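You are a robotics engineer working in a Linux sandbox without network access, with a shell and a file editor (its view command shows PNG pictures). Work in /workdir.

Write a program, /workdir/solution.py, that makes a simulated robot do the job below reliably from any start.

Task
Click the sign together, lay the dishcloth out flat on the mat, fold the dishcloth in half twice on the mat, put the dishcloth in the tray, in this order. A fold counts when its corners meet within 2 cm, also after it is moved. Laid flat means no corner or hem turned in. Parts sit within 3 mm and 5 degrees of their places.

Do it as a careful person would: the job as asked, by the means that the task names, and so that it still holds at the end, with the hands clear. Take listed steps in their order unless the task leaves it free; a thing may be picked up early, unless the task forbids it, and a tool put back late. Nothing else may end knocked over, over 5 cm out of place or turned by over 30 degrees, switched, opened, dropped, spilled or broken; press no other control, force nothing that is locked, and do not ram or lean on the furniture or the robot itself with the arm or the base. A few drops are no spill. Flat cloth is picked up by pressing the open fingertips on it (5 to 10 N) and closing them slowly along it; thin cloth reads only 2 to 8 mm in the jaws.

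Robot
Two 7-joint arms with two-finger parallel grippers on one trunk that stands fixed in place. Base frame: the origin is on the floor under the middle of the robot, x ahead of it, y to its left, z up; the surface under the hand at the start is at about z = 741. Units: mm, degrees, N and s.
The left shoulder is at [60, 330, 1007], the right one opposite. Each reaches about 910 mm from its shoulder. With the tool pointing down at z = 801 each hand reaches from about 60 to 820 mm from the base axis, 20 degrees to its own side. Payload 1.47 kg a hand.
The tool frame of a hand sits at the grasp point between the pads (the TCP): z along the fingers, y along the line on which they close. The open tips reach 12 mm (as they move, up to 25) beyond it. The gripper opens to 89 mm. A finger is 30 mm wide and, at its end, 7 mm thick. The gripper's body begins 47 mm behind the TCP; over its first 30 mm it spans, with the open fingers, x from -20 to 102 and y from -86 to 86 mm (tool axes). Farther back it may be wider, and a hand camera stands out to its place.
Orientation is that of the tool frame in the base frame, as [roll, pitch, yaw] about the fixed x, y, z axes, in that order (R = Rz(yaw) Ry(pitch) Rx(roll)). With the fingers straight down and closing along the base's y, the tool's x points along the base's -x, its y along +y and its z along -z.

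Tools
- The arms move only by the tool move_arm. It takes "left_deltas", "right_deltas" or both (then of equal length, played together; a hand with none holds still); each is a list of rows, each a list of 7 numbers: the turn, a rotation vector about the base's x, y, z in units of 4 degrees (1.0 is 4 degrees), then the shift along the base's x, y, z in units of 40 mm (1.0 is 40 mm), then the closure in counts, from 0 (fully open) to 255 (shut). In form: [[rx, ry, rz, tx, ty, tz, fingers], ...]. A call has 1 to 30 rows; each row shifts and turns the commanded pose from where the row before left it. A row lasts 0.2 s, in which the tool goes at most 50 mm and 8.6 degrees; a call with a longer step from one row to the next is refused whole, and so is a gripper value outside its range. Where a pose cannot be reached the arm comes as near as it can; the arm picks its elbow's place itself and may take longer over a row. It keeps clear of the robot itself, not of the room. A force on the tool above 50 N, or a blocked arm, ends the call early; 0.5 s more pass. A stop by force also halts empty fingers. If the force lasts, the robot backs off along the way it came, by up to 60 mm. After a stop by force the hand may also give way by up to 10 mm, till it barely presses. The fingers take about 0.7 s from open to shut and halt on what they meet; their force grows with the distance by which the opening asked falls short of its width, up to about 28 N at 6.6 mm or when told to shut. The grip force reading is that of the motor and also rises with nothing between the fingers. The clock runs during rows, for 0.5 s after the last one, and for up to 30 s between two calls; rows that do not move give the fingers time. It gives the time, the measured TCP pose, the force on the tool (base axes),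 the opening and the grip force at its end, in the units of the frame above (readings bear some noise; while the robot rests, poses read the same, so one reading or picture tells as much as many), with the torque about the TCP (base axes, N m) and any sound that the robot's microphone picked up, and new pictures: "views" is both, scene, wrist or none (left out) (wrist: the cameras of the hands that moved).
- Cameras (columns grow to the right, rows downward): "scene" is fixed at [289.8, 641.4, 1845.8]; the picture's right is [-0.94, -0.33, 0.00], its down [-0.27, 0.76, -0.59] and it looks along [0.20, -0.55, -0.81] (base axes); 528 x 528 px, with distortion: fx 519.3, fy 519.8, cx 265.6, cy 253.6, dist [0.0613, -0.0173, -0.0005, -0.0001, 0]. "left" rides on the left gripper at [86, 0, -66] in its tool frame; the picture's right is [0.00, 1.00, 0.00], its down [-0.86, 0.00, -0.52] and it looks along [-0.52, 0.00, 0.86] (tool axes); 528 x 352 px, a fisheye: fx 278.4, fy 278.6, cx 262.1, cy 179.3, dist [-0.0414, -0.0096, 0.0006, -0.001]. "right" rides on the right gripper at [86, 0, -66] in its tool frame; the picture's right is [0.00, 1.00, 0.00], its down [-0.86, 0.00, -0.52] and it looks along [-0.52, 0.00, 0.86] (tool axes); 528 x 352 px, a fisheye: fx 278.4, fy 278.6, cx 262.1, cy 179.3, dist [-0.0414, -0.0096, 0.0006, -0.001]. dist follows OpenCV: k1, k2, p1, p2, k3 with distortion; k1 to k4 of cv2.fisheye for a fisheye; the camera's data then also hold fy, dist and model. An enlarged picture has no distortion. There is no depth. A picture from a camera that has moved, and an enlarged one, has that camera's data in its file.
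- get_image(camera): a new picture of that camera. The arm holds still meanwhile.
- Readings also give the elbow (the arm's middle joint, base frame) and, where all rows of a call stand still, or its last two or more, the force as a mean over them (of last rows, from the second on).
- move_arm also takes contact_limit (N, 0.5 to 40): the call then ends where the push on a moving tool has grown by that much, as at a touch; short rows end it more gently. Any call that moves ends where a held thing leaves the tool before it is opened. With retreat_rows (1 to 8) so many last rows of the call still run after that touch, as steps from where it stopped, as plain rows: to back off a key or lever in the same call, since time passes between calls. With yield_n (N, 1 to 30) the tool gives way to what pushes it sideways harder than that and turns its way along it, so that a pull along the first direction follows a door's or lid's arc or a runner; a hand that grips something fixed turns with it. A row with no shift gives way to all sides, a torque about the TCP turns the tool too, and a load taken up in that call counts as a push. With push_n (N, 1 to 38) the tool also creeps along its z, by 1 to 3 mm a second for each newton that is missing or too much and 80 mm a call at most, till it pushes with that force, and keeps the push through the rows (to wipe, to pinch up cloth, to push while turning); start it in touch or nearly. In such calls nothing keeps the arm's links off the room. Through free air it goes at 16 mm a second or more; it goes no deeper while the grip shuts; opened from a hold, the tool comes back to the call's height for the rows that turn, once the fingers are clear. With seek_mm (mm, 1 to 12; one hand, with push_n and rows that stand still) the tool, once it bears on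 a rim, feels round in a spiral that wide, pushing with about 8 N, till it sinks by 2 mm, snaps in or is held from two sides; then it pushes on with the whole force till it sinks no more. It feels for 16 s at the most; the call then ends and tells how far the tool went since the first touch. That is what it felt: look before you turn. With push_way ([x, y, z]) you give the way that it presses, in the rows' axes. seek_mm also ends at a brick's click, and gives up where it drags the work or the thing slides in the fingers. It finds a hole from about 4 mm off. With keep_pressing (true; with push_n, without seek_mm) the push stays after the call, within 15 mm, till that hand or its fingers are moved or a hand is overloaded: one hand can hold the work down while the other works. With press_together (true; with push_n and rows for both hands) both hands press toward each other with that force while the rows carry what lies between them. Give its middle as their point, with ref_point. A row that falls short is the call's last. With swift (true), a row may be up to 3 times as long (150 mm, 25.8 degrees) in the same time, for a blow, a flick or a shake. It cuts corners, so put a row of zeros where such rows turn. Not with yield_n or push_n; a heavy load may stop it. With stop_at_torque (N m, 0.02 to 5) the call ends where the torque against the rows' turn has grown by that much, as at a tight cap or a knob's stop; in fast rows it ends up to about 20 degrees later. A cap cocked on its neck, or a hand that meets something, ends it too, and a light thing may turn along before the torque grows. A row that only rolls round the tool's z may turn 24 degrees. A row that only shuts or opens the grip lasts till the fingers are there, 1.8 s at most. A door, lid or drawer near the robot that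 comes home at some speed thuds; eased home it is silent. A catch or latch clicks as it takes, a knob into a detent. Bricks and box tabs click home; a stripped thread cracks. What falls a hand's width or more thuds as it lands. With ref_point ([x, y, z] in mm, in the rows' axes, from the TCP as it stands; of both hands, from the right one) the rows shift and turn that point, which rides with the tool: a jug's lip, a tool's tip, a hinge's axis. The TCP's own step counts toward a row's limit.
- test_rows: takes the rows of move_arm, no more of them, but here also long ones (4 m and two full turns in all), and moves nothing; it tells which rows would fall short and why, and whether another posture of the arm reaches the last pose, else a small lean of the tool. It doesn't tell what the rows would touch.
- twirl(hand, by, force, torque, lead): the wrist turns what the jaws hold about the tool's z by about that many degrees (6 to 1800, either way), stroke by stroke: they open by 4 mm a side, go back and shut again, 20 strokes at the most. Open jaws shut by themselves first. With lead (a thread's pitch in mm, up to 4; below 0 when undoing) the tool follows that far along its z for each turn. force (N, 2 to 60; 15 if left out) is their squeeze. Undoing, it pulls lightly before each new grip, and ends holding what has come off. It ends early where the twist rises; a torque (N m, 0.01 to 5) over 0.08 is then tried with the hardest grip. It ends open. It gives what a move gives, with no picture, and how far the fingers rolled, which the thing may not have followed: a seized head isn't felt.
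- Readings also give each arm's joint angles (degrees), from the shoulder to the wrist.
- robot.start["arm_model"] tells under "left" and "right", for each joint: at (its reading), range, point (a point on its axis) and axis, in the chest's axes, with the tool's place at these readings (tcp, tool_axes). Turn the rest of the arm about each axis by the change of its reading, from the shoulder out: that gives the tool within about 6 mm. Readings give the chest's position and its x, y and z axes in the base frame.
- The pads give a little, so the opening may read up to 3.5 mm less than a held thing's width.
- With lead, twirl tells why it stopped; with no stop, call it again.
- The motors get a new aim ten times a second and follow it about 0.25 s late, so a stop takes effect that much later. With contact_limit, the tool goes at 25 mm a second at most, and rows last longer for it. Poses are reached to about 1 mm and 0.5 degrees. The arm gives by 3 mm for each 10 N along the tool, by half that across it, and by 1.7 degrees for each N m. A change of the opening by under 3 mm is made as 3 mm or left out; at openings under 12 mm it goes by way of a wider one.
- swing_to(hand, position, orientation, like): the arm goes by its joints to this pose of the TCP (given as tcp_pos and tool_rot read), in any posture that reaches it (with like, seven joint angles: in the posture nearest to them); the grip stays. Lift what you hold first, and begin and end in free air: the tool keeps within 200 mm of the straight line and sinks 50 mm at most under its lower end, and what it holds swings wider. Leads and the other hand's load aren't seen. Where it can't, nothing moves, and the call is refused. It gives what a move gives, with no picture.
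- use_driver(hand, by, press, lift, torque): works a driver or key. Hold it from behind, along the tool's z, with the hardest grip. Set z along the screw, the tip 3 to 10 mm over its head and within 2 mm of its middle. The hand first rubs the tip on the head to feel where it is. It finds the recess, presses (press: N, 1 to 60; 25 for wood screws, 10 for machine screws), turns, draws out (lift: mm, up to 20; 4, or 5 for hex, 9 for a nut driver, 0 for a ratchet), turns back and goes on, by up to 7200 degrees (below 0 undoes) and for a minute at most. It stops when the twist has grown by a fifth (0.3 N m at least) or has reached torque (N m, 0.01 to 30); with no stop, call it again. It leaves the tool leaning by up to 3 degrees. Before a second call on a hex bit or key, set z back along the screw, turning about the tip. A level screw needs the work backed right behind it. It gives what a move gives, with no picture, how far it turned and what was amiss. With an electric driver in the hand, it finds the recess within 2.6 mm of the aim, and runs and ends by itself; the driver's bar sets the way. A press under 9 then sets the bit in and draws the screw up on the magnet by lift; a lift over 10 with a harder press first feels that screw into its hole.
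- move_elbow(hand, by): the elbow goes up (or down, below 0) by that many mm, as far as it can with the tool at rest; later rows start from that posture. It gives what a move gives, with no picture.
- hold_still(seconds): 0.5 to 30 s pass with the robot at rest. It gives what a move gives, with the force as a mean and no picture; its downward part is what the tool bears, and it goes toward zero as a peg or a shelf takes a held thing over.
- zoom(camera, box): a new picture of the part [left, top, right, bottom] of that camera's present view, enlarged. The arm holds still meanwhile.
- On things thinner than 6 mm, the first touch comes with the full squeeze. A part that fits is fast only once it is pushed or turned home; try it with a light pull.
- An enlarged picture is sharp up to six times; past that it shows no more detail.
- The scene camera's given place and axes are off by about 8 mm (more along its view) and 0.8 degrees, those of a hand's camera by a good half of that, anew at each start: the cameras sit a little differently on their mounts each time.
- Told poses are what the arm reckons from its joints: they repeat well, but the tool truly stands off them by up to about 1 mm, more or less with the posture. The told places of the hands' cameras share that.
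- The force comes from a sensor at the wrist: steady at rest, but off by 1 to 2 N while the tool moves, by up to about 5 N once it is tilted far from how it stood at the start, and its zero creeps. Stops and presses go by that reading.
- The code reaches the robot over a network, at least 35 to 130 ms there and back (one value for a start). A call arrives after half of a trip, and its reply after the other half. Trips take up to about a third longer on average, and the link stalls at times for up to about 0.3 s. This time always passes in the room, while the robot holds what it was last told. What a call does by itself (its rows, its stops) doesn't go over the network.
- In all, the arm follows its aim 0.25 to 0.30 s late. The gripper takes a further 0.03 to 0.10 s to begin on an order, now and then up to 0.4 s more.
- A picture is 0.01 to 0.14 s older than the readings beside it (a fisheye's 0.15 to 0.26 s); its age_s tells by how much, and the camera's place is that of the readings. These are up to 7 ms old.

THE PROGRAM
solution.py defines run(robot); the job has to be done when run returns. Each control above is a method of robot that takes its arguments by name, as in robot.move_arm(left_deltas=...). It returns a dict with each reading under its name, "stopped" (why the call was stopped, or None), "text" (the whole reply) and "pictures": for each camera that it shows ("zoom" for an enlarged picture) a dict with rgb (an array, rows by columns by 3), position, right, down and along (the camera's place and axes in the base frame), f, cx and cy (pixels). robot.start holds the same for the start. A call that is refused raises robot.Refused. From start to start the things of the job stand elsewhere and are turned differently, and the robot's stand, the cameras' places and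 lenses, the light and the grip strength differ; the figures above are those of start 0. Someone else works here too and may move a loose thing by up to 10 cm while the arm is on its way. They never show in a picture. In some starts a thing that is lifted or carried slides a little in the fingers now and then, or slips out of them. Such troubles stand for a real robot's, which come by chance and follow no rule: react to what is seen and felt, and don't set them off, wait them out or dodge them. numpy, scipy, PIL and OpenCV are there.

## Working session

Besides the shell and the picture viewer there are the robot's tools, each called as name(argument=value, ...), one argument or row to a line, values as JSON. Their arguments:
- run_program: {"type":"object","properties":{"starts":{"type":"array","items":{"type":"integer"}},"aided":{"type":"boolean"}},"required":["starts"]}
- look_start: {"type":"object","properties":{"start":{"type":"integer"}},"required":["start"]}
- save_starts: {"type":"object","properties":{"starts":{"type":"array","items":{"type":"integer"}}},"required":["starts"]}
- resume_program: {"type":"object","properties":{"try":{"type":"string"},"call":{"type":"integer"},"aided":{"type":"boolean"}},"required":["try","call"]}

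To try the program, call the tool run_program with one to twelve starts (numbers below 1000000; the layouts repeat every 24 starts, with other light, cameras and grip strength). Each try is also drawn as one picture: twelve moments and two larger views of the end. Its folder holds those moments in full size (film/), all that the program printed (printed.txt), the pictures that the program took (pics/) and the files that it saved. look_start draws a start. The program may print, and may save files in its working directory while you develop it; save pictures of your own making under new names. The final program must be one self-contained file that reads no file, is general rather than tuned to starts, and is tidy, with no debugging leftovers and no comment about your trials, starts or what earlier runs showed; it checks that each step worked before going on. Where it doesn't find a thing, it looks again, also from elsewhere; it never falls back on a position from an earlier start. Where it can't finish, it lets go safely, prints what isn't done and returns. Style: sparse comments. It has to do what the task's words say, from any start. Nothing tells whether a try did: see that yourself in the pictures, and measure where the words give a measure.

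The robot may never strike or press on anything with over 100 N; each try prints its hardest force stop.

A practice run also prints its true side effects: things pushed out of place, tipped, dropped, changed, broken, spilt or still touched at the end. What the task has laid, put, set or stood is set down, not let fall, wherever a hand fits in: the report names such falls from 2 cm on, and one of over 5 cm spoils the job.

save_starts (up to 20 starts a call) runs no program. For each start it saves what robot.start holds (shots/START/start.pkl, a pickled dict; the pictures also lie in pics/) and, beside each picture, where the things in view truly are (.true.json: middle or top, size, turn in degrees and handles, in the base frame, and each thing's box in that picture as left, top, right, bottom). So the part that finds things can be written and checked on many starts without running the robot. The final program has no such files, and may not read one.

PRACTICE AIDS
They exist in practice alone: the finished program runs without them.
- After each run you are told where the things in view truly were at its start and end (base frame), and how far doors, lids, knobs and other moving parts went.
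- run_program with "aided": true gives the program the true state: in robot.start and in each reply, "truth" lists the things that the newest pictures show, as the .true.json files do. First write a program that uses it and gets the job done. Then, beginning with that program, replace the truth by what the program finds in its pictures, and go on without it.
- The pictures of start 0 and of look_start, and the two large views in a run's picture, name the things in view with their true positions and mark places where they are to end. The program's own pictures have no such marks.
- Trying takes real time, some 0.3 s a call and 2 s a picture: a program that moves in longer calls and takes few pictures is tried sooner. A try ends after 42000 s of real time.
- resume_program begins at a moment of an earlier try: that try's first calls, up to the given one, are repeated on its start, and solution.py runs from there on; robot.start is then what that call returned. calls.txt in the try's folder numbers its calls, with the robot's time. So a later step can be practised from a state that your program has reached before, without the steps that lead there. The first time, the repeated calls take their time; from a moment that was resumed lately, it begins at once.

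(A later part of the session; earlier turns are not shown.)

View /workdir/tmp/a.png

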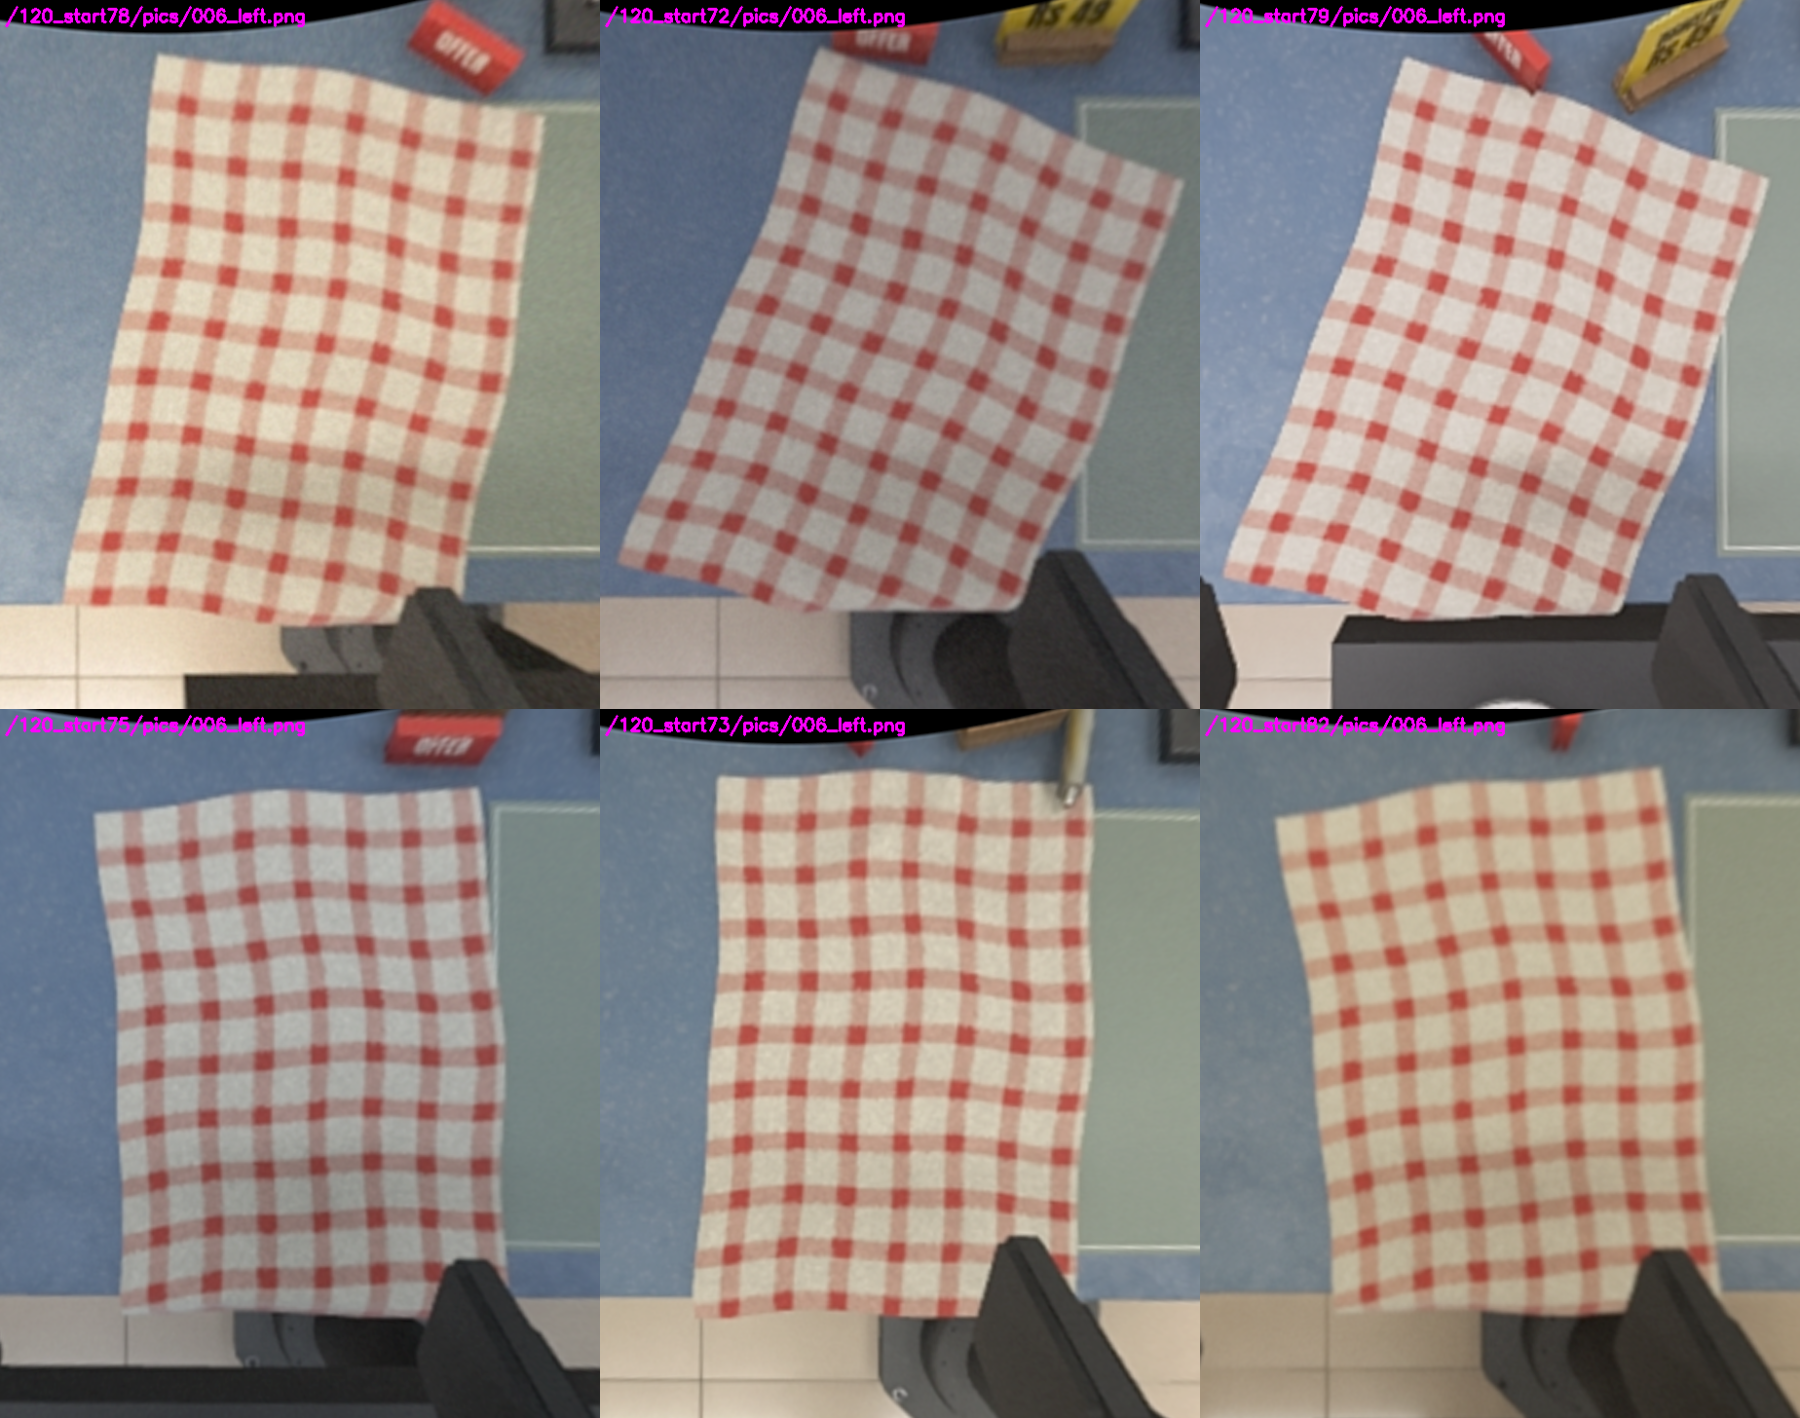

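```bash
cd /workdir
cat dev/old_fold_B.py; for d in runs/113_* runs/114_* runs/116_*; do echo "== $d $(grep CFG $d/printed.txt)"; grep -E "top-bottom|pinch|way|SPREAD|strip \[" $d/log.txt | cut -c1-130; done 2>/dev/null | head -120
```

```text
# ---------------------------------------------------------------- folding

def ease(n):
    return (1 - cos(180 * ramp(n))) / 2


def fold_track(p, R, middle, goal, way, hang, twist=0.0):
    """Lifts the cloth till it hangs, turns it about its middle and lays it down, dragging the hem at first so that it trails."""
    lay = polyline([(-hang - 100, hang), (-hang - 80, hang - 10), (60 - hang, hang - 50), (-3, 11)], 16)
    lay = np.vstack([lay, (0, 7)])
    top = goal - way * (hang + 100)
    moves = [(middle + Z * hang * t, 0) for t in (0, *ramp(hang // 12))]
    moves += [(middle + (top - middle) * t + Z * hang, twist * t) for t in (*ease(14), 1, 1, 1)]
    moves += [(goal + way * d + Z * z, twist) for d, z in lay]
    return [(centre + turn(Z, angle) @ (p - middle), turn(Z, angle) @ R) for centre, angle in moves]


def pinch(hands, least, opening):
    closing = [(None, None, opening)] * 5 + [(None, None, opening * (1 - t)) for t in ramp(8)] + [(None, None, 0)] * 2
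    together(hands, [closing] * len(hands), push_n=CFG['pp'], push_way=[0, 0, -1])
    dbg2('pinch', [float(hand.width) for hand in hands])
    if min(hand.width for hand in hands) < least:
        together(hands, [[(hand.aim_p + Z * 6, None, w) for w in (20, 40, 50, 50)] for hand in hands])
        rise(hands)
        raise Failed("the cloth was not pinched")


def fold(rig, pair, way, least, opening, hang, first=None):
    """Pinches the two ends of a middle line, lifts the cloth till it hangs double and lays it down this way."""
    hands = approach(pair, opening)
    if first and CFG['pull']:
        back = unit(at(first.p - first.other.p, 0))
        pinch([first], 0, opening)
        together([first], [first.line(first.aim_p + Z * CFG['pz'], step=4) + first.line(first.aim_p + Z * CFG['pz'] + back * CFG['pull'], step=4)[1:] + [(None, None, None)]])
        if CFG['pics'] > 1: dzoom(first.other, first.other.p - Z * 25, 90)
        pinch([first.other], least, opening)
    else:
        pinch(hands, least, opening)
    pair = [s._replace(track=[(p + unit(at(s.hand.p - s.hand.other.p, 0)) * CFG['taut' if first else 'taut1'] / 2 * min(1, i / 6), R) for i, (p, R) in enumerate(s.track)]) for s in pair]
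    n = hang // 12 + 1
    together(hands, [[(p, R, None) for p, R in stance.track[1:n]] + [(None, None, None)] * 3 for stance in pair]); hung(rig, 'up', unit(at(hands[0].p - hands[1].p, 0)))
    trace(rig, 'hang', way, first)
    for a, b, tag in ((n, n + 17, 'top'), (n + 17, n + 28, 'mid'), (n + 28, 999, 'end')):
        together(hands, [[(p, R, None) for p, R in stance.track[a:b]] for stance in pair]); trace(rig, tag, way, first)
    together(hands, [[(hand.aim_p + way * w / 2, None, w) for w in (10, 20, 30, 40, 50, 50)] for hand in hands])
    rise(hands); trace(rig, 'free', way, first)


def fold_across(rig, cloth):
    """Leaves the lower layer a little proud, for the second fold to take hold of."""
    c = CFG
    ends = (cloth.corners[0] + cloth.corners[1]) / 2, (cloth.corners[2] + cloth.corners[3]) / 2
    middle, line = (ends[0] + ends[1]) / 2, unit(ends[0] - ends[1])
    way = np.cross(line, Z)
    grips = [end - line * sign * c['in1'] - way * c['off'] + Z * tip(50) for end, sign in zip(ends, (1, -1))]
    best = []
    for reach, far in itertools.product((100, 70, 140, 180, 215), (0, 1)):
        goal = middle + way * ((rig.mat[0] - middle) @ way + reach)
        with contextlib.suppress(Failed):
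            best.append(best_pair(*(stances(hand, [fold_track(grips[far != i], tool(bearing(line) + spin + c['psi']), middle, goal, way, 210)
                                                   for spin in (0, 180)], 50, abs(reach - 100) / 60, 16) for i, hand in enumerate(rig.hands)), 2))
    if not best:
        raise Failed("the hands cannot reach the cloth")
    pair = min(best, key=lambda pair: pair[0].cost + pair[1].cost)
    dbg2('pairs', [(round(p[0].cost, 1), round(p[1].cost, 1)) for p in best])
    fold(rig, pair, way, 1.2, 50, 210)
    together(rig.hands, [hand.line(hand.aim_p + Y * hand.sign * 110 + Z * 60, rows=6) for hand in rig.hands])
    return at((pair[0].track[-1][0] + pair[1].track[-1][0]) / 2, MAT) - way * 100


def fold_again(rig, half):
    """One hand takes the crease, the other the lower layer's margin, which carries the upper layer with it."""
    c = CFG
    along = ((half.corners.mean(0) - half.p) @ half.R)[0] + c['hy']
    middle, way = half.point((along, 0)), half.R[:, 0]
    goal = middle + way * ((rig.mat[0] - middle) @ way + c['fx'])
    choices = []
    for hand, lean, inset, skew in ((rig.left, c['ln'], c['inn'], 0), (rig.right, c['lf'], c['inf'], c['sk'])):
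        tracks = []
        for spin in (0, 180):
            R = tool(bearing(half.R[:, 1] * hand.sign) + c['psi2'], -lean)
            p = half.point((along + skew, half.edge(1, hand.sign, along) - hand.sign * inset)) - R @ (15, 0, tip(c['o2']))
            tracks.append(fold_track(p, R @ turn(Z, spin), middle, goal, way, 151))
        choices.append(stances(hand, tracks, c['o2'], marks=12))
    fold(rig, best_pair(*choices, c['apart']), way, c['least2'], c['o2'], 151, rig.right)
    return goal - way * 70


def square_stack(rig, cloth, ahead, floor, hands):
    """Pushes the upper half, which fans out over the crease side, back onto the lower one."""
    c = CFG
    end, side = -np.sign(ahead @ cloth.R[:, 0]), np.sign(np.cross(Z, ahead) @ cloth.R[:, 1])
    along, outward = end * (100 - c['fd']), cloth.R[:, 1] * side
    crease, hem = cloth.span(along, side), cloth.span(along, -side)
    half = 15 if c['fo'] else 7
    begin = at(cloth.point((along, crease + side * (half + 8))), floor + c['fz'] + tip(c['fo']))
    stroke = abs(crease - hem) + 8 - c['fw']
    dbg('width %.0f stroke %.0f' % (abs(crease - hem), stroke))
    tracks = [[(begin - outward * stroke * t, tool(bearing(outward) + spin + (0 if c['fo'] else 90))) for t in (0, *ramp(12))] for spin in (0, 180)]
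    stance = easiest(sorted((s for hand in hands for s in stances(hand, tracks, c['fo'])), key=lambda s: s.cost))
    (hand,) = approach([stance], c['fo'])
    hand.home_in(*stance.track[0])
    shift = hand.aim_p - stance.track[0][0]
    together([hand], [[(p + shift, R, None) for p, R in stance.track] + [(None, None, None)] * 2])
    dbg2('fence', hand.force, hand.p); hung(rig, 'pushed', outward)
    if CFG['pics'] > 1: dzoom(hand, hand.p - Z * 25, 160)
    together([hand], [hand.line(hand.aim_p + outward * 10, step=5)])
    rise([hand])


def scoop_place(cloth, end, bite):
    """Where the tool starts to scoop the middle of this end of the cloth."""
    side = cloth.edge(1, -1, end * (cloth.size[0] / 2 - 35)) + cloth.size[1] / 2 - 2 + CFG['so'] * end
    return cloth.point((cloth.edge(0, end, side, 25) - end * (bite / 2 - 4), side)) + Z * (tip(bite + 8) + 2)


def scoop(stance, outward, bite, thickness, least):
    """Takes all layers at an edge: one finger holds them down while the other, bearing on the mat, sweeps them up."""
    hand, opening, (p, R), axis = stance.hand, bite + 8, stance.track[0], np.cross(outward, Z)
    roll = np.degrees(thickness / (opening + 7))
    approach([stance], opening)
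    hand.play(hand.line(R=turn(axis, -roll) @ R) + [(None, None, None)] * 3)
    idle, unloaded = hand.torque, hand.force
    push = CFG['push']; aim = (CFG['share'] - 0.5) * (opening + 7)
    for _ in range(5):
        together([hand], [[(None, turn(axis, -roll) @ R, None)] * 6], push_n=push)
        load = hand.force - unloaded
        lever = (1000 * (hand.torque - idle) @ axis - tip(opening) * load @ outward) / max(load[2], 3)
        dbg2('lever %.1f aim %.1f roll %.2f' % (lever, aim, roll), hand.p, load, hand.width)
        if abs(lever - aim) < 4:
            break
        roll += (aim - lever) * push / 320
    start = hand.aim_p
    sweep = [(start - outward * opening / 2 * t, turn(axis, -roll - CFG['droll'] * t) @ R, opening * (1 - t)) for t in ramp(CFG['sweep'])]
    together([hand], [sweep + [(None, None, 0)] * 6], push_n=push)
    w, low = float(hand.width), hand.aim_p
    together([hand], [hand.line(low + Z * 30 - outward * 3, R, step=8) + [(None, None, None)] * 2])
    dbg('scoop', w, float(hand.width)); CFG['read'] = w, float(hand.width); CFG['C'] = corners_true(hand.rig, True)
    if hand.width < least:
        together([hand], [hand.line(low + Z * 10, step=8) + [(low + Z * 10 + outward * w / 2, None, w) for w in range(14, 85, 14)]])
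        rise([hand])
        raise Failed("not all layers of the cloth were taken")


def see_tray(rig):
    """Places the tray afresh and returns a chart of it."""
    rig.left.park()
    tray = rig.fixtures["tray"][0]
    views = [view for d in (-70, 70) for view in look_down(rig.right, at(tray.centre, TABLE) + tray.R[:, 0] * d)]
    if not views:
        raise Failed("no camera can be brought over the tray")
    find_tray(rig, Chart(views))
    centre = rig.fixtures["tray"][0].centre
    return Chart(views, centre - (210, 130, 0), centre + (210, 130, 0))


@contextlib.contextmanager
def hollow_tray(rig):
    """Lets the tray count by its sloping walls alone."""
    tray = rig.fixtures["tray"][0]
    rig.fixtures["tray"] = [Box(tray.centre + tray.R[:, axis] * sign * (tray.half[axis] - inset), tray.R @ turn((Y, -X)[axis], sign * lean),
                                np.where(np.arange(3) == axis, 6, (*(2 * tray.half[:2]), 64 / cos(lean))))
                            for axis, inset, lean in ((0, 33, 45), (1, 22, 32)) for sign in (1, -1)]
    try:
        yield tray
    finally:
        rig.fixtures["tray"] = [tray]


def ways_into(tray, p, outward, hang):
    """Tracks that lift the cloth by its end, carry it and lay it down along the tray, the tool leaning ahead of it."""
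    lay = polyline([(-150, hang + 75), (-125, hang + 5), (-76, hang - 30), (CFG['tx'], 22)], 14)
    for way, spin, lean in itertools.product((-1, 1), (90, -90), (45, 36)):
        ahead, R = tray.R[:, 0] * way, tool(bearing(outward) + spin)
        axis, twist = np.cross(Z, ahead), wrap(bearing(ahead) - bearing(outward))
        leaning = turn(axis, lean) @ turn(Z, twist) @ R
        laying = [(at(tray.centre, 744) + ahead * d + Z * z - leaning[:, 2] * tip(0), leaning) for d, z in lay]
        top = p + Z * (hang + 45) - outward * 40
        lifting = [(p + (top - p) * t, R) for t in ramp(12)]
        carrying = [(top + (laying[0][0] - top) * t + Z * 30 * sin(180 * t), turn(axis, lean * t) @ turn(Z, twist * t) @ R)
                    for t in ease(38)]
        parted = laying[-1][0] + turn(axis, lean) @ -ahead * 14
        leaving = [(parted + ahead * 70 * t + Z * 36 * max(0, t - 0.4), leaning) for t in ramp(8)]
        yield [(p, R), *lifting, *carrying, *laying, *leaving], (45 - lean) / 3 + way


def put_away(rig, quarter, bite):
    """Scoops up the cloth by its open end and lays it into the tray, where that end unrolls over the lower finger."""
    hand, outward = rig.right, turn(Z, CFG['sy']) @ quarter.R[:, 0] * CFG['end']
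    p = scoop_place(quarter, CFG['end'], bite)
    with hollow_tray(rig) as tray:
        tracks, drawbacks = zip(*ways_into(tray, p - outward * (bite / 2 + 7) + Z * 30, outward, quarter.size[0] + 15 - bite))
        stance = easiest(stances(hand, [[(p, track[0][1]), *track] for track in tracks], 34, np.array(drawbacks), 24))
    dbg2('way', stance.cost.round(1), stance.track[-1][1][:, 2])
    scoop(stance, outward, bite, 4.0, CFG['least'])
    rows = [(p, R, None) for p, R in stance.track[2:]]
    together([hand], [rows[:12] + [(None, None, None)] * 2]); hung(rig, 'lift', hand.R[:, 0])
    together([hand], [rows[12:50] + [(None, None, None)] * 2]); hung(rig, 'hang', hand.R[:, 0])
    together([hand], [rows[50:-8]])
    dbg2('laid', float(hand.width))
    up = hand.aim_R[:, 1] * np.sign(hand.aim_R[2, 1])
    together([hand], [[(hand.aim_p + up * (w - 6) / 2, None, w) for w in (14, 22, 34, 34)] + rows[-8:]])
    rise([hand])
    hand.move(at(tray.centre, 960), tool(bearing(hand.aim_R[:, 0] + hand.aim_R[:, 2] * 1e-6)))
    return unit(at(-stance.track[-1][1][:, 2], 0))
== runs/113_start72 CFG psi=8
#41 pinch [2.7, 2.4]
#60 strip [[131,-5,1],[112,-58,1],[-151,-15,1],[-150,2,1]]
#60 strip m0.94 a0.98 yaw -3 top-bottom [16,54] [0,17]
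#69 pinch [2.4, 7.5]
#96 quarter m0.98 a1.43 yaw -2 [[-203,28],[-31,119],[-206,34]] SPREAD 209
#97 way 5.4 [ 0.58  0.1  -0.81]
== runs/113_start75 CFG psi=0,so=30
#41 pinch [2.3, 2.3]
#60 strip [[134,81,3],[133,79,1],[-149,83,2],[-145,80,4]]
#60 strip m0.91 a0.95 yaw 0 top-bottom [1,2] [4,-3]
#69 pinch [2.3, 6.3]
#96 quarter m0.94 a1.43 yaw -37 [[-89,170],[82,170],[-85,177]] SPREAD 196
#97 way 6.6 [ 0.58 -0.12 -0.81]
#127 tray m0.74 a0.94 yaw 0 [[37,51],[-2,-15],[77,11]] SPREAD 83
== runs/113_start77 CFG psi=0
#42 pinch [2.4, 2.4]
#61 strip [[134,42,3],[133,40,1],[-149,42,2],[-146,39,4]]
#61 strip m0.94 a0.97 yaw 0 top-bottom [1,2] [3,-3]
#70 pinch [2.4, 4.8]
#97 quarter m0.98 a1.43 yaw 4 [[-135,46],[-7,152],[-146,52]] SPREAD 171
#98 way 6.1 [ 0.58  0.1  -0.81]
== runs/113_start78 CFG psi=-8
#43 pinch [2.8, 2.4]
#62 strip [[134,-32,2],[139,-34,1],[-143,-34,2],[-146,-43,3]]
#62 strip m0.95 a0.98 yaw 2 top-bottom [-5,2] [-3,-9]
#71 pinch [2.8, 6.9]
#98 quarter m0.99 a1.23 yaw 4 [[-106,-22],[-39,76],[-98,13]] SPREAD 118
#99 way 6.0 [-0.59  0.   -0.81]
#125 tray m0.66 a0.90 yaw 34 [[1,60],[-85,46],[-38,45]] SPREAD 97
== runs/113_start79 CFG psi=8,inf=22
#45 pinch [2.4, 2.4]
#64 strip [[132,79,1],[124,82,1],[-158,78,3],[-147,79,3]]
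#64 strip m0.93 a0.96 yaw 0 top-bottom [8,-3] [11,1]
#73 pinch [2.4, 2.1]
#100 quarter m0.99 a1.54 yaw -1 [[-150,14],[21,156],[-146,46]] SPREAD 222
#101 way 8.2 [-0.59  0.05 -0.81]
#128 tray m0.61 a0.87 yaw -45 [[44,20],[-17,3],[61,10]] SPREAD 79
== runs/113_start80 CFG psi=0,inf=22
#68 pinch [2.4, 2.4]
#87 strip [[130,9,3],[129,8,1],[-151,-4,2],[-146,-10,4]]
#87 strip m0.94 a0.98 yaw 3 top-bottom [1,1] [5,-6]
#96 pinch [2.4, 6.0]
#123 quarter m0.99 a1.39 yaw 6 [[-129,44],[-37,145],[-148,50]] SPREAD 156
#124 way 6.9 [ 0.58  0.1  -0.81]
== runs/113_start81 CFG psi=0,inf=14,so=20
#41 pinch [2.4, 2.4]
#60 strip [[131,82,1],[129,74,1],[-152,82,2],[-148,79,4]]
#60 strip m0.87 a0.92 yaw 0 top-bottom [2,8] [4,-3]
== runs/113_start82 CFG psi=0,sk=4,so=40
#41 pinch [2.4, 2.4]
#60 strip [[134,-1,3],[134,-2,1],[-148,4,2],[-145,1,4]]
#60 strip m0.94 a0.98 yaw 0 top-bottom [0,1] [3,-3]
#69 pinch [2.4, 2.4]
#96 quarter m1.00 a1.57 yaw -46 [[76,113],[-122,100],[62,149]] SPREAD 198
== runs/114_start72 CFG inf=22,pull=12,taut=12,pics=2
#41 pinch [2.7, 2.4]
#60 strip [[132,0,3],[130,-2,1],[-151,3,2],[-147,-1,4]]
#60 strip m0.93 a0.97 yaw 0 top-bottom [2,2] [4,-4]
#68 pinch [2.0]
#71 pinch [2.4]
#98 quarter m0.99 a1.50 yaw 0 [[-141,39],[-9,141],[-146,47]] SPREAD 167
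== runs/114_start73 CFG A=1,inf=8,so=-30
#38 pinch [2.5, 2.5]
#55 strip [[-68,-200,2],[-68,-195,1],[-52,203,1],[-54,202,2]]
#55 strip m0.95 a0.99 yaw 88 top-bottom [-5,0] [-1,2]
#55 way 25 100 -1 1 grips ['[-62,6,0]', '[67,-3,0]']
#62 pinch [7.1, 6.5]
#88 quarter m0.99 a1.08 yaw 110 [[-14,-12],[5,2],[-6,-8]] SPREAD 24
#89 way 8.6 [ 0.71 -0.01 -0.71]
#118 tray m0.69 a0.95 yaw 124 [[-2,0],[9,-18],[22,-7]] SPREAD 25
== runs/114_start74 CFG A=1,inf=22,so=0
#42 pinch [2.3, 2.3]
#60 strip [[-60,-193,2],[-61,-189,1],[-60,211,1],[-65,210,2]]
#60 strip m0.93 a0.98 yaw 90 top-bottom [-4,-1] [-1,5]
#60 way 15 60 -1 1 grips ['[-65,15,0]', '[50,11,0]']
#72 pinch [6.4, 4.4]
#102 quarter m0.97 a1.02 yaw 100 [[-4,-3],[-13,7],[13,5]] SPREAD 26
#103 way 3.1 [ 0.71 -0.04 -0.71]
#131 tray m0.56 a0.92 yaw 45 [[13,-6],[-13,16],[-19,-8]] SPREAD 35
== runs/114_start75 CFG inf=22,pull=20,taut=12,pics=2
#41 pinch [2.3, 2.3]
#60 strip [[137,80,3],[136,76,1],[-145,84,2],[-143,82,4]]
#60 strip m0.92 a0.96 yaw 0 top-bottom [1,4] [2,-2]
#68 pinch [2.3]
#71 pinch [0.0]
#98 quarter m0.93 a1.17 yaw -45 [[-33,1],[-108,94],[-35,79]] SPREAD 143
== runs/114_start77 CFG inf=35,pull=12,taut=12,pics=2,so=30
#42 pinch [2.4, 2.4]
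#61 strip [[134,43,3],[132,40,1],[-149,41,2],[-147,38,4]]
#61 strip m0.94 a0.97 yaw 0 top-bottom [2,3] [2,-3]
#69 pinch [2.0]
#72 pinch [2.4]
#99 quarter m0.99 a1.53 yaw -5 [[-147,5],[33,138],[-144,31]] SPREAD 224
== runs/114_start78 CFG A=1,inf=22,pull=8,taut=8,so=0
#40 pinch [2.4, 2.4]
#58 strip [[-65,-207,2],[-65,-204,1],[-54,197,1],[-58,196,2]]
#58 strip m0.95 a0.99 yaw 90 top-bottom [-3,0] [-1,4]
#58 way 15 155 -1 1 grips ['[-64,-2,0]', '[52,-6,0]']
#64 pinch [8.4]
#66 pinch [4.1]
#92 quarter m0.97 a1.10 yaw 108 [[-14,-11],[-6,9],[51,24]] SPREAD 74
== runs/114_start79 CFG inf=50,pull=15,taut=15,pics=2
#42 pinch [2.4, 2.4]
#61 strip [[135,81,3],[134,81,1],[-148,84,2],[-145,81,4]]
#61 strip m0.92 a0.96 yaw 0 top-bottom [1,0] [3,-3]
#69 pinch [2.4]
#72 pinch [2.4]
#99 quarter m0.95 a1.42 yaw -46 [[112,141],[-83,159],[78,144]] SPREAD 196
== runs/114_start80 CFG A=1,inf=35,pull=8,taut=8
#64 pinch [2.4, 2.4]
#81 strip [[-63,-206,2],[-63,-203,1],[-58,195,1],[-59,196,3]]
#81 strip m0.95 a0.99 yaw 90 top-bottom [-3,0] [1,1]
#81 way 0 155 -1 0 grips ['[-61,0,0]', '[41,-4,0]']
#90 pinch [11.2]
#92 pinch [7.2]
#120 quarter m0.98 a1.09 yaw 98 [[-19,-14],[-26,12],[-32,-2]] SPREAD 32
#121 way 5.8 [ 0.71  0.03 -0.71]
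#149 tray m0.59 a0.91 yaw 134 [[-8,-48],[6,55],[-2,13]] SPREAD 105
== runs/114_start82 CFG A=1,inf=35,so=-15
```

```bash
cd /workdir && cp src/i_fold.py dev/old_fold_A.py && cat tmp/t_fB.py && ls states && python3 - <<'E'
import pickle,glob,json
for n in range(24):
    T={}
    for f in glob.glob('shots/%d/pics/*.true.json'%n):
        j=json.load(open(f)); j=j if isinstance(j,list) else next(v for v in j.values() if isinstance(v,list))
        for t in j: T[t['name']]=t
    m=T.get('mat',{}).get('top'); t=T.get('show tray',{})
    print(n,m,T.get('mat',{}).get('yaw'),t.get('top'),t.get('yaw'))
E
```

```text
exec(open('/workdir/tmp/lib.py').read())
class C(Cloth):
    def __init__(s,p,size,yaw): s.p=p; s.yaw=yaw; s.size=np.array(size,float); s.corners=np.array([s.point(k*s.size/2) for k in CORNERS])
    def edge(s,axis,sign,place,reach=0): return sign*s.size[axis]/2
def fold(rig,pair,*a): print('  pair',[(float(s.cost.round(1)),fmt((s.track[0][0]-rig.mat[0])[:2])) for s in pair],end='')
def together(*a): pass
class Stop(Exception): pass
def scoop(s,*a): print(' tray',s.cost.round(1),s.track[-1][1][:,2]); raise Stop
dbg2=lambda *a:0
import sys,time; CFG.update(eval('dict(%s)'%(sys.argv[1] if len(sys.argv)>1 else '')))
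for n in range(72,84):
    rig=restore(Fake(n%24),f'/workdir/states/{n}.pkl'); M=rig.mat[0]; fake_sign(rig); print(n,fmt(M[:2]),end=' '); t=time.time()
    try:
        p=fold_across(rig,C(M,OPEN,90)); print(fmt(p-M),end='')
        p=fold_again(rig,C(p,HALF,0)); put_away(rig,C(p,QUARTER,0),30)
    except Failed as e: print('  FAIL',e)
    except Stop: pass
print(time.time()-t)
72.pkl
73.pkl
74.pkl
75.pkl
76.pkl
77.pkl
78.pkl
79.pkl
80.pkl
81.pkl
82.pkl
83.pkl
0 [490.0, -100.0, 741.0] -90.0 [545.0, -543.0, 744.0] -80.0
1 [490.0, 0.0, 741.0] -90.0 [533.0, -393.0, 744.0] -91.0
2 [490.0, -100.0, 741.0] -90.0 [610.0, -449.0, 744.0] -94.0
3 [440.0, -150.0, 741.0] -90.0 [544.0, -545.0, 744.0] -101.0
4 [440.0, -150.0, 741.0] -90.0 [490.0, -585.0, 744.0] -92.0
5 [440.0, -50.0, 741.0] -90.0 [524.0, -487.0, 744.0] -81.0
6 [440.0, 50.0, 741.0] -90.0 [475.0, -394.0, 744.0] -90.0
7 [390.0, -50.0, 741.0] -90.0 [499.0, -434.0, 744.0] -95.0
8 [440.0, 0.0, 741.0] -90.0 [522.0, -421.0, 744.0] -87.0
9 [440.0, -150.0, 741.0] -90.0 [560.0, -562.0, 744.0] -90.0
10 [490.0, -50.0, 741.0] -90.0 [592.0, -472.0, 744.0] -91.0
11 [440.0, 50.0, 741.0] -90.0 [565.0, -367.0, 744.0] -94.0
12 [440.0, -50.0, 741.0] -90.0 [509.0, -455.0, 744.0] -94.0
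13 [390.0, -50.0, 741.0] -90.0 [501.0, -437.0, 744.0] -84.0
14 [540.0, -50.0, 741.0] -90.0 [629.0, -493.0, 744.0] -84.0
15 [440.0, 0.0, 741.0] -90.0 [496.0, -449.0, 744.0] -103.0
16 [490.0, -100.0, 741.0] -90.0 [609.0, -524.0, 744.0] -99.0
17 [440.0, 0.0, 741.0] -90.0 [495.0, -425.0, 744.0] -99.0
18 [490.0, 50.0, 741.0] -90.0 [561.0, -386.0, 744.0] -88.0
19 [490.0, 50.0, 741.0] -90.0 [551.0, -321.0, 744.0] -99.0
20 [440.0, -50.0, 741.0] -90.0 [522.0, -482.0, 744.0] -93.0
21 [440.0, -50.0, 741.0] -90.0 [554.0, -489.0, 744.0] -91.0
22 [440.0, 0.0, 741.0] -90.0 [540.0, -423.0, 744.0] -98.0
23 [490.0, -50.0, 741.0] -90.0 [537.0, -486.0, 744.0] -103.0
```

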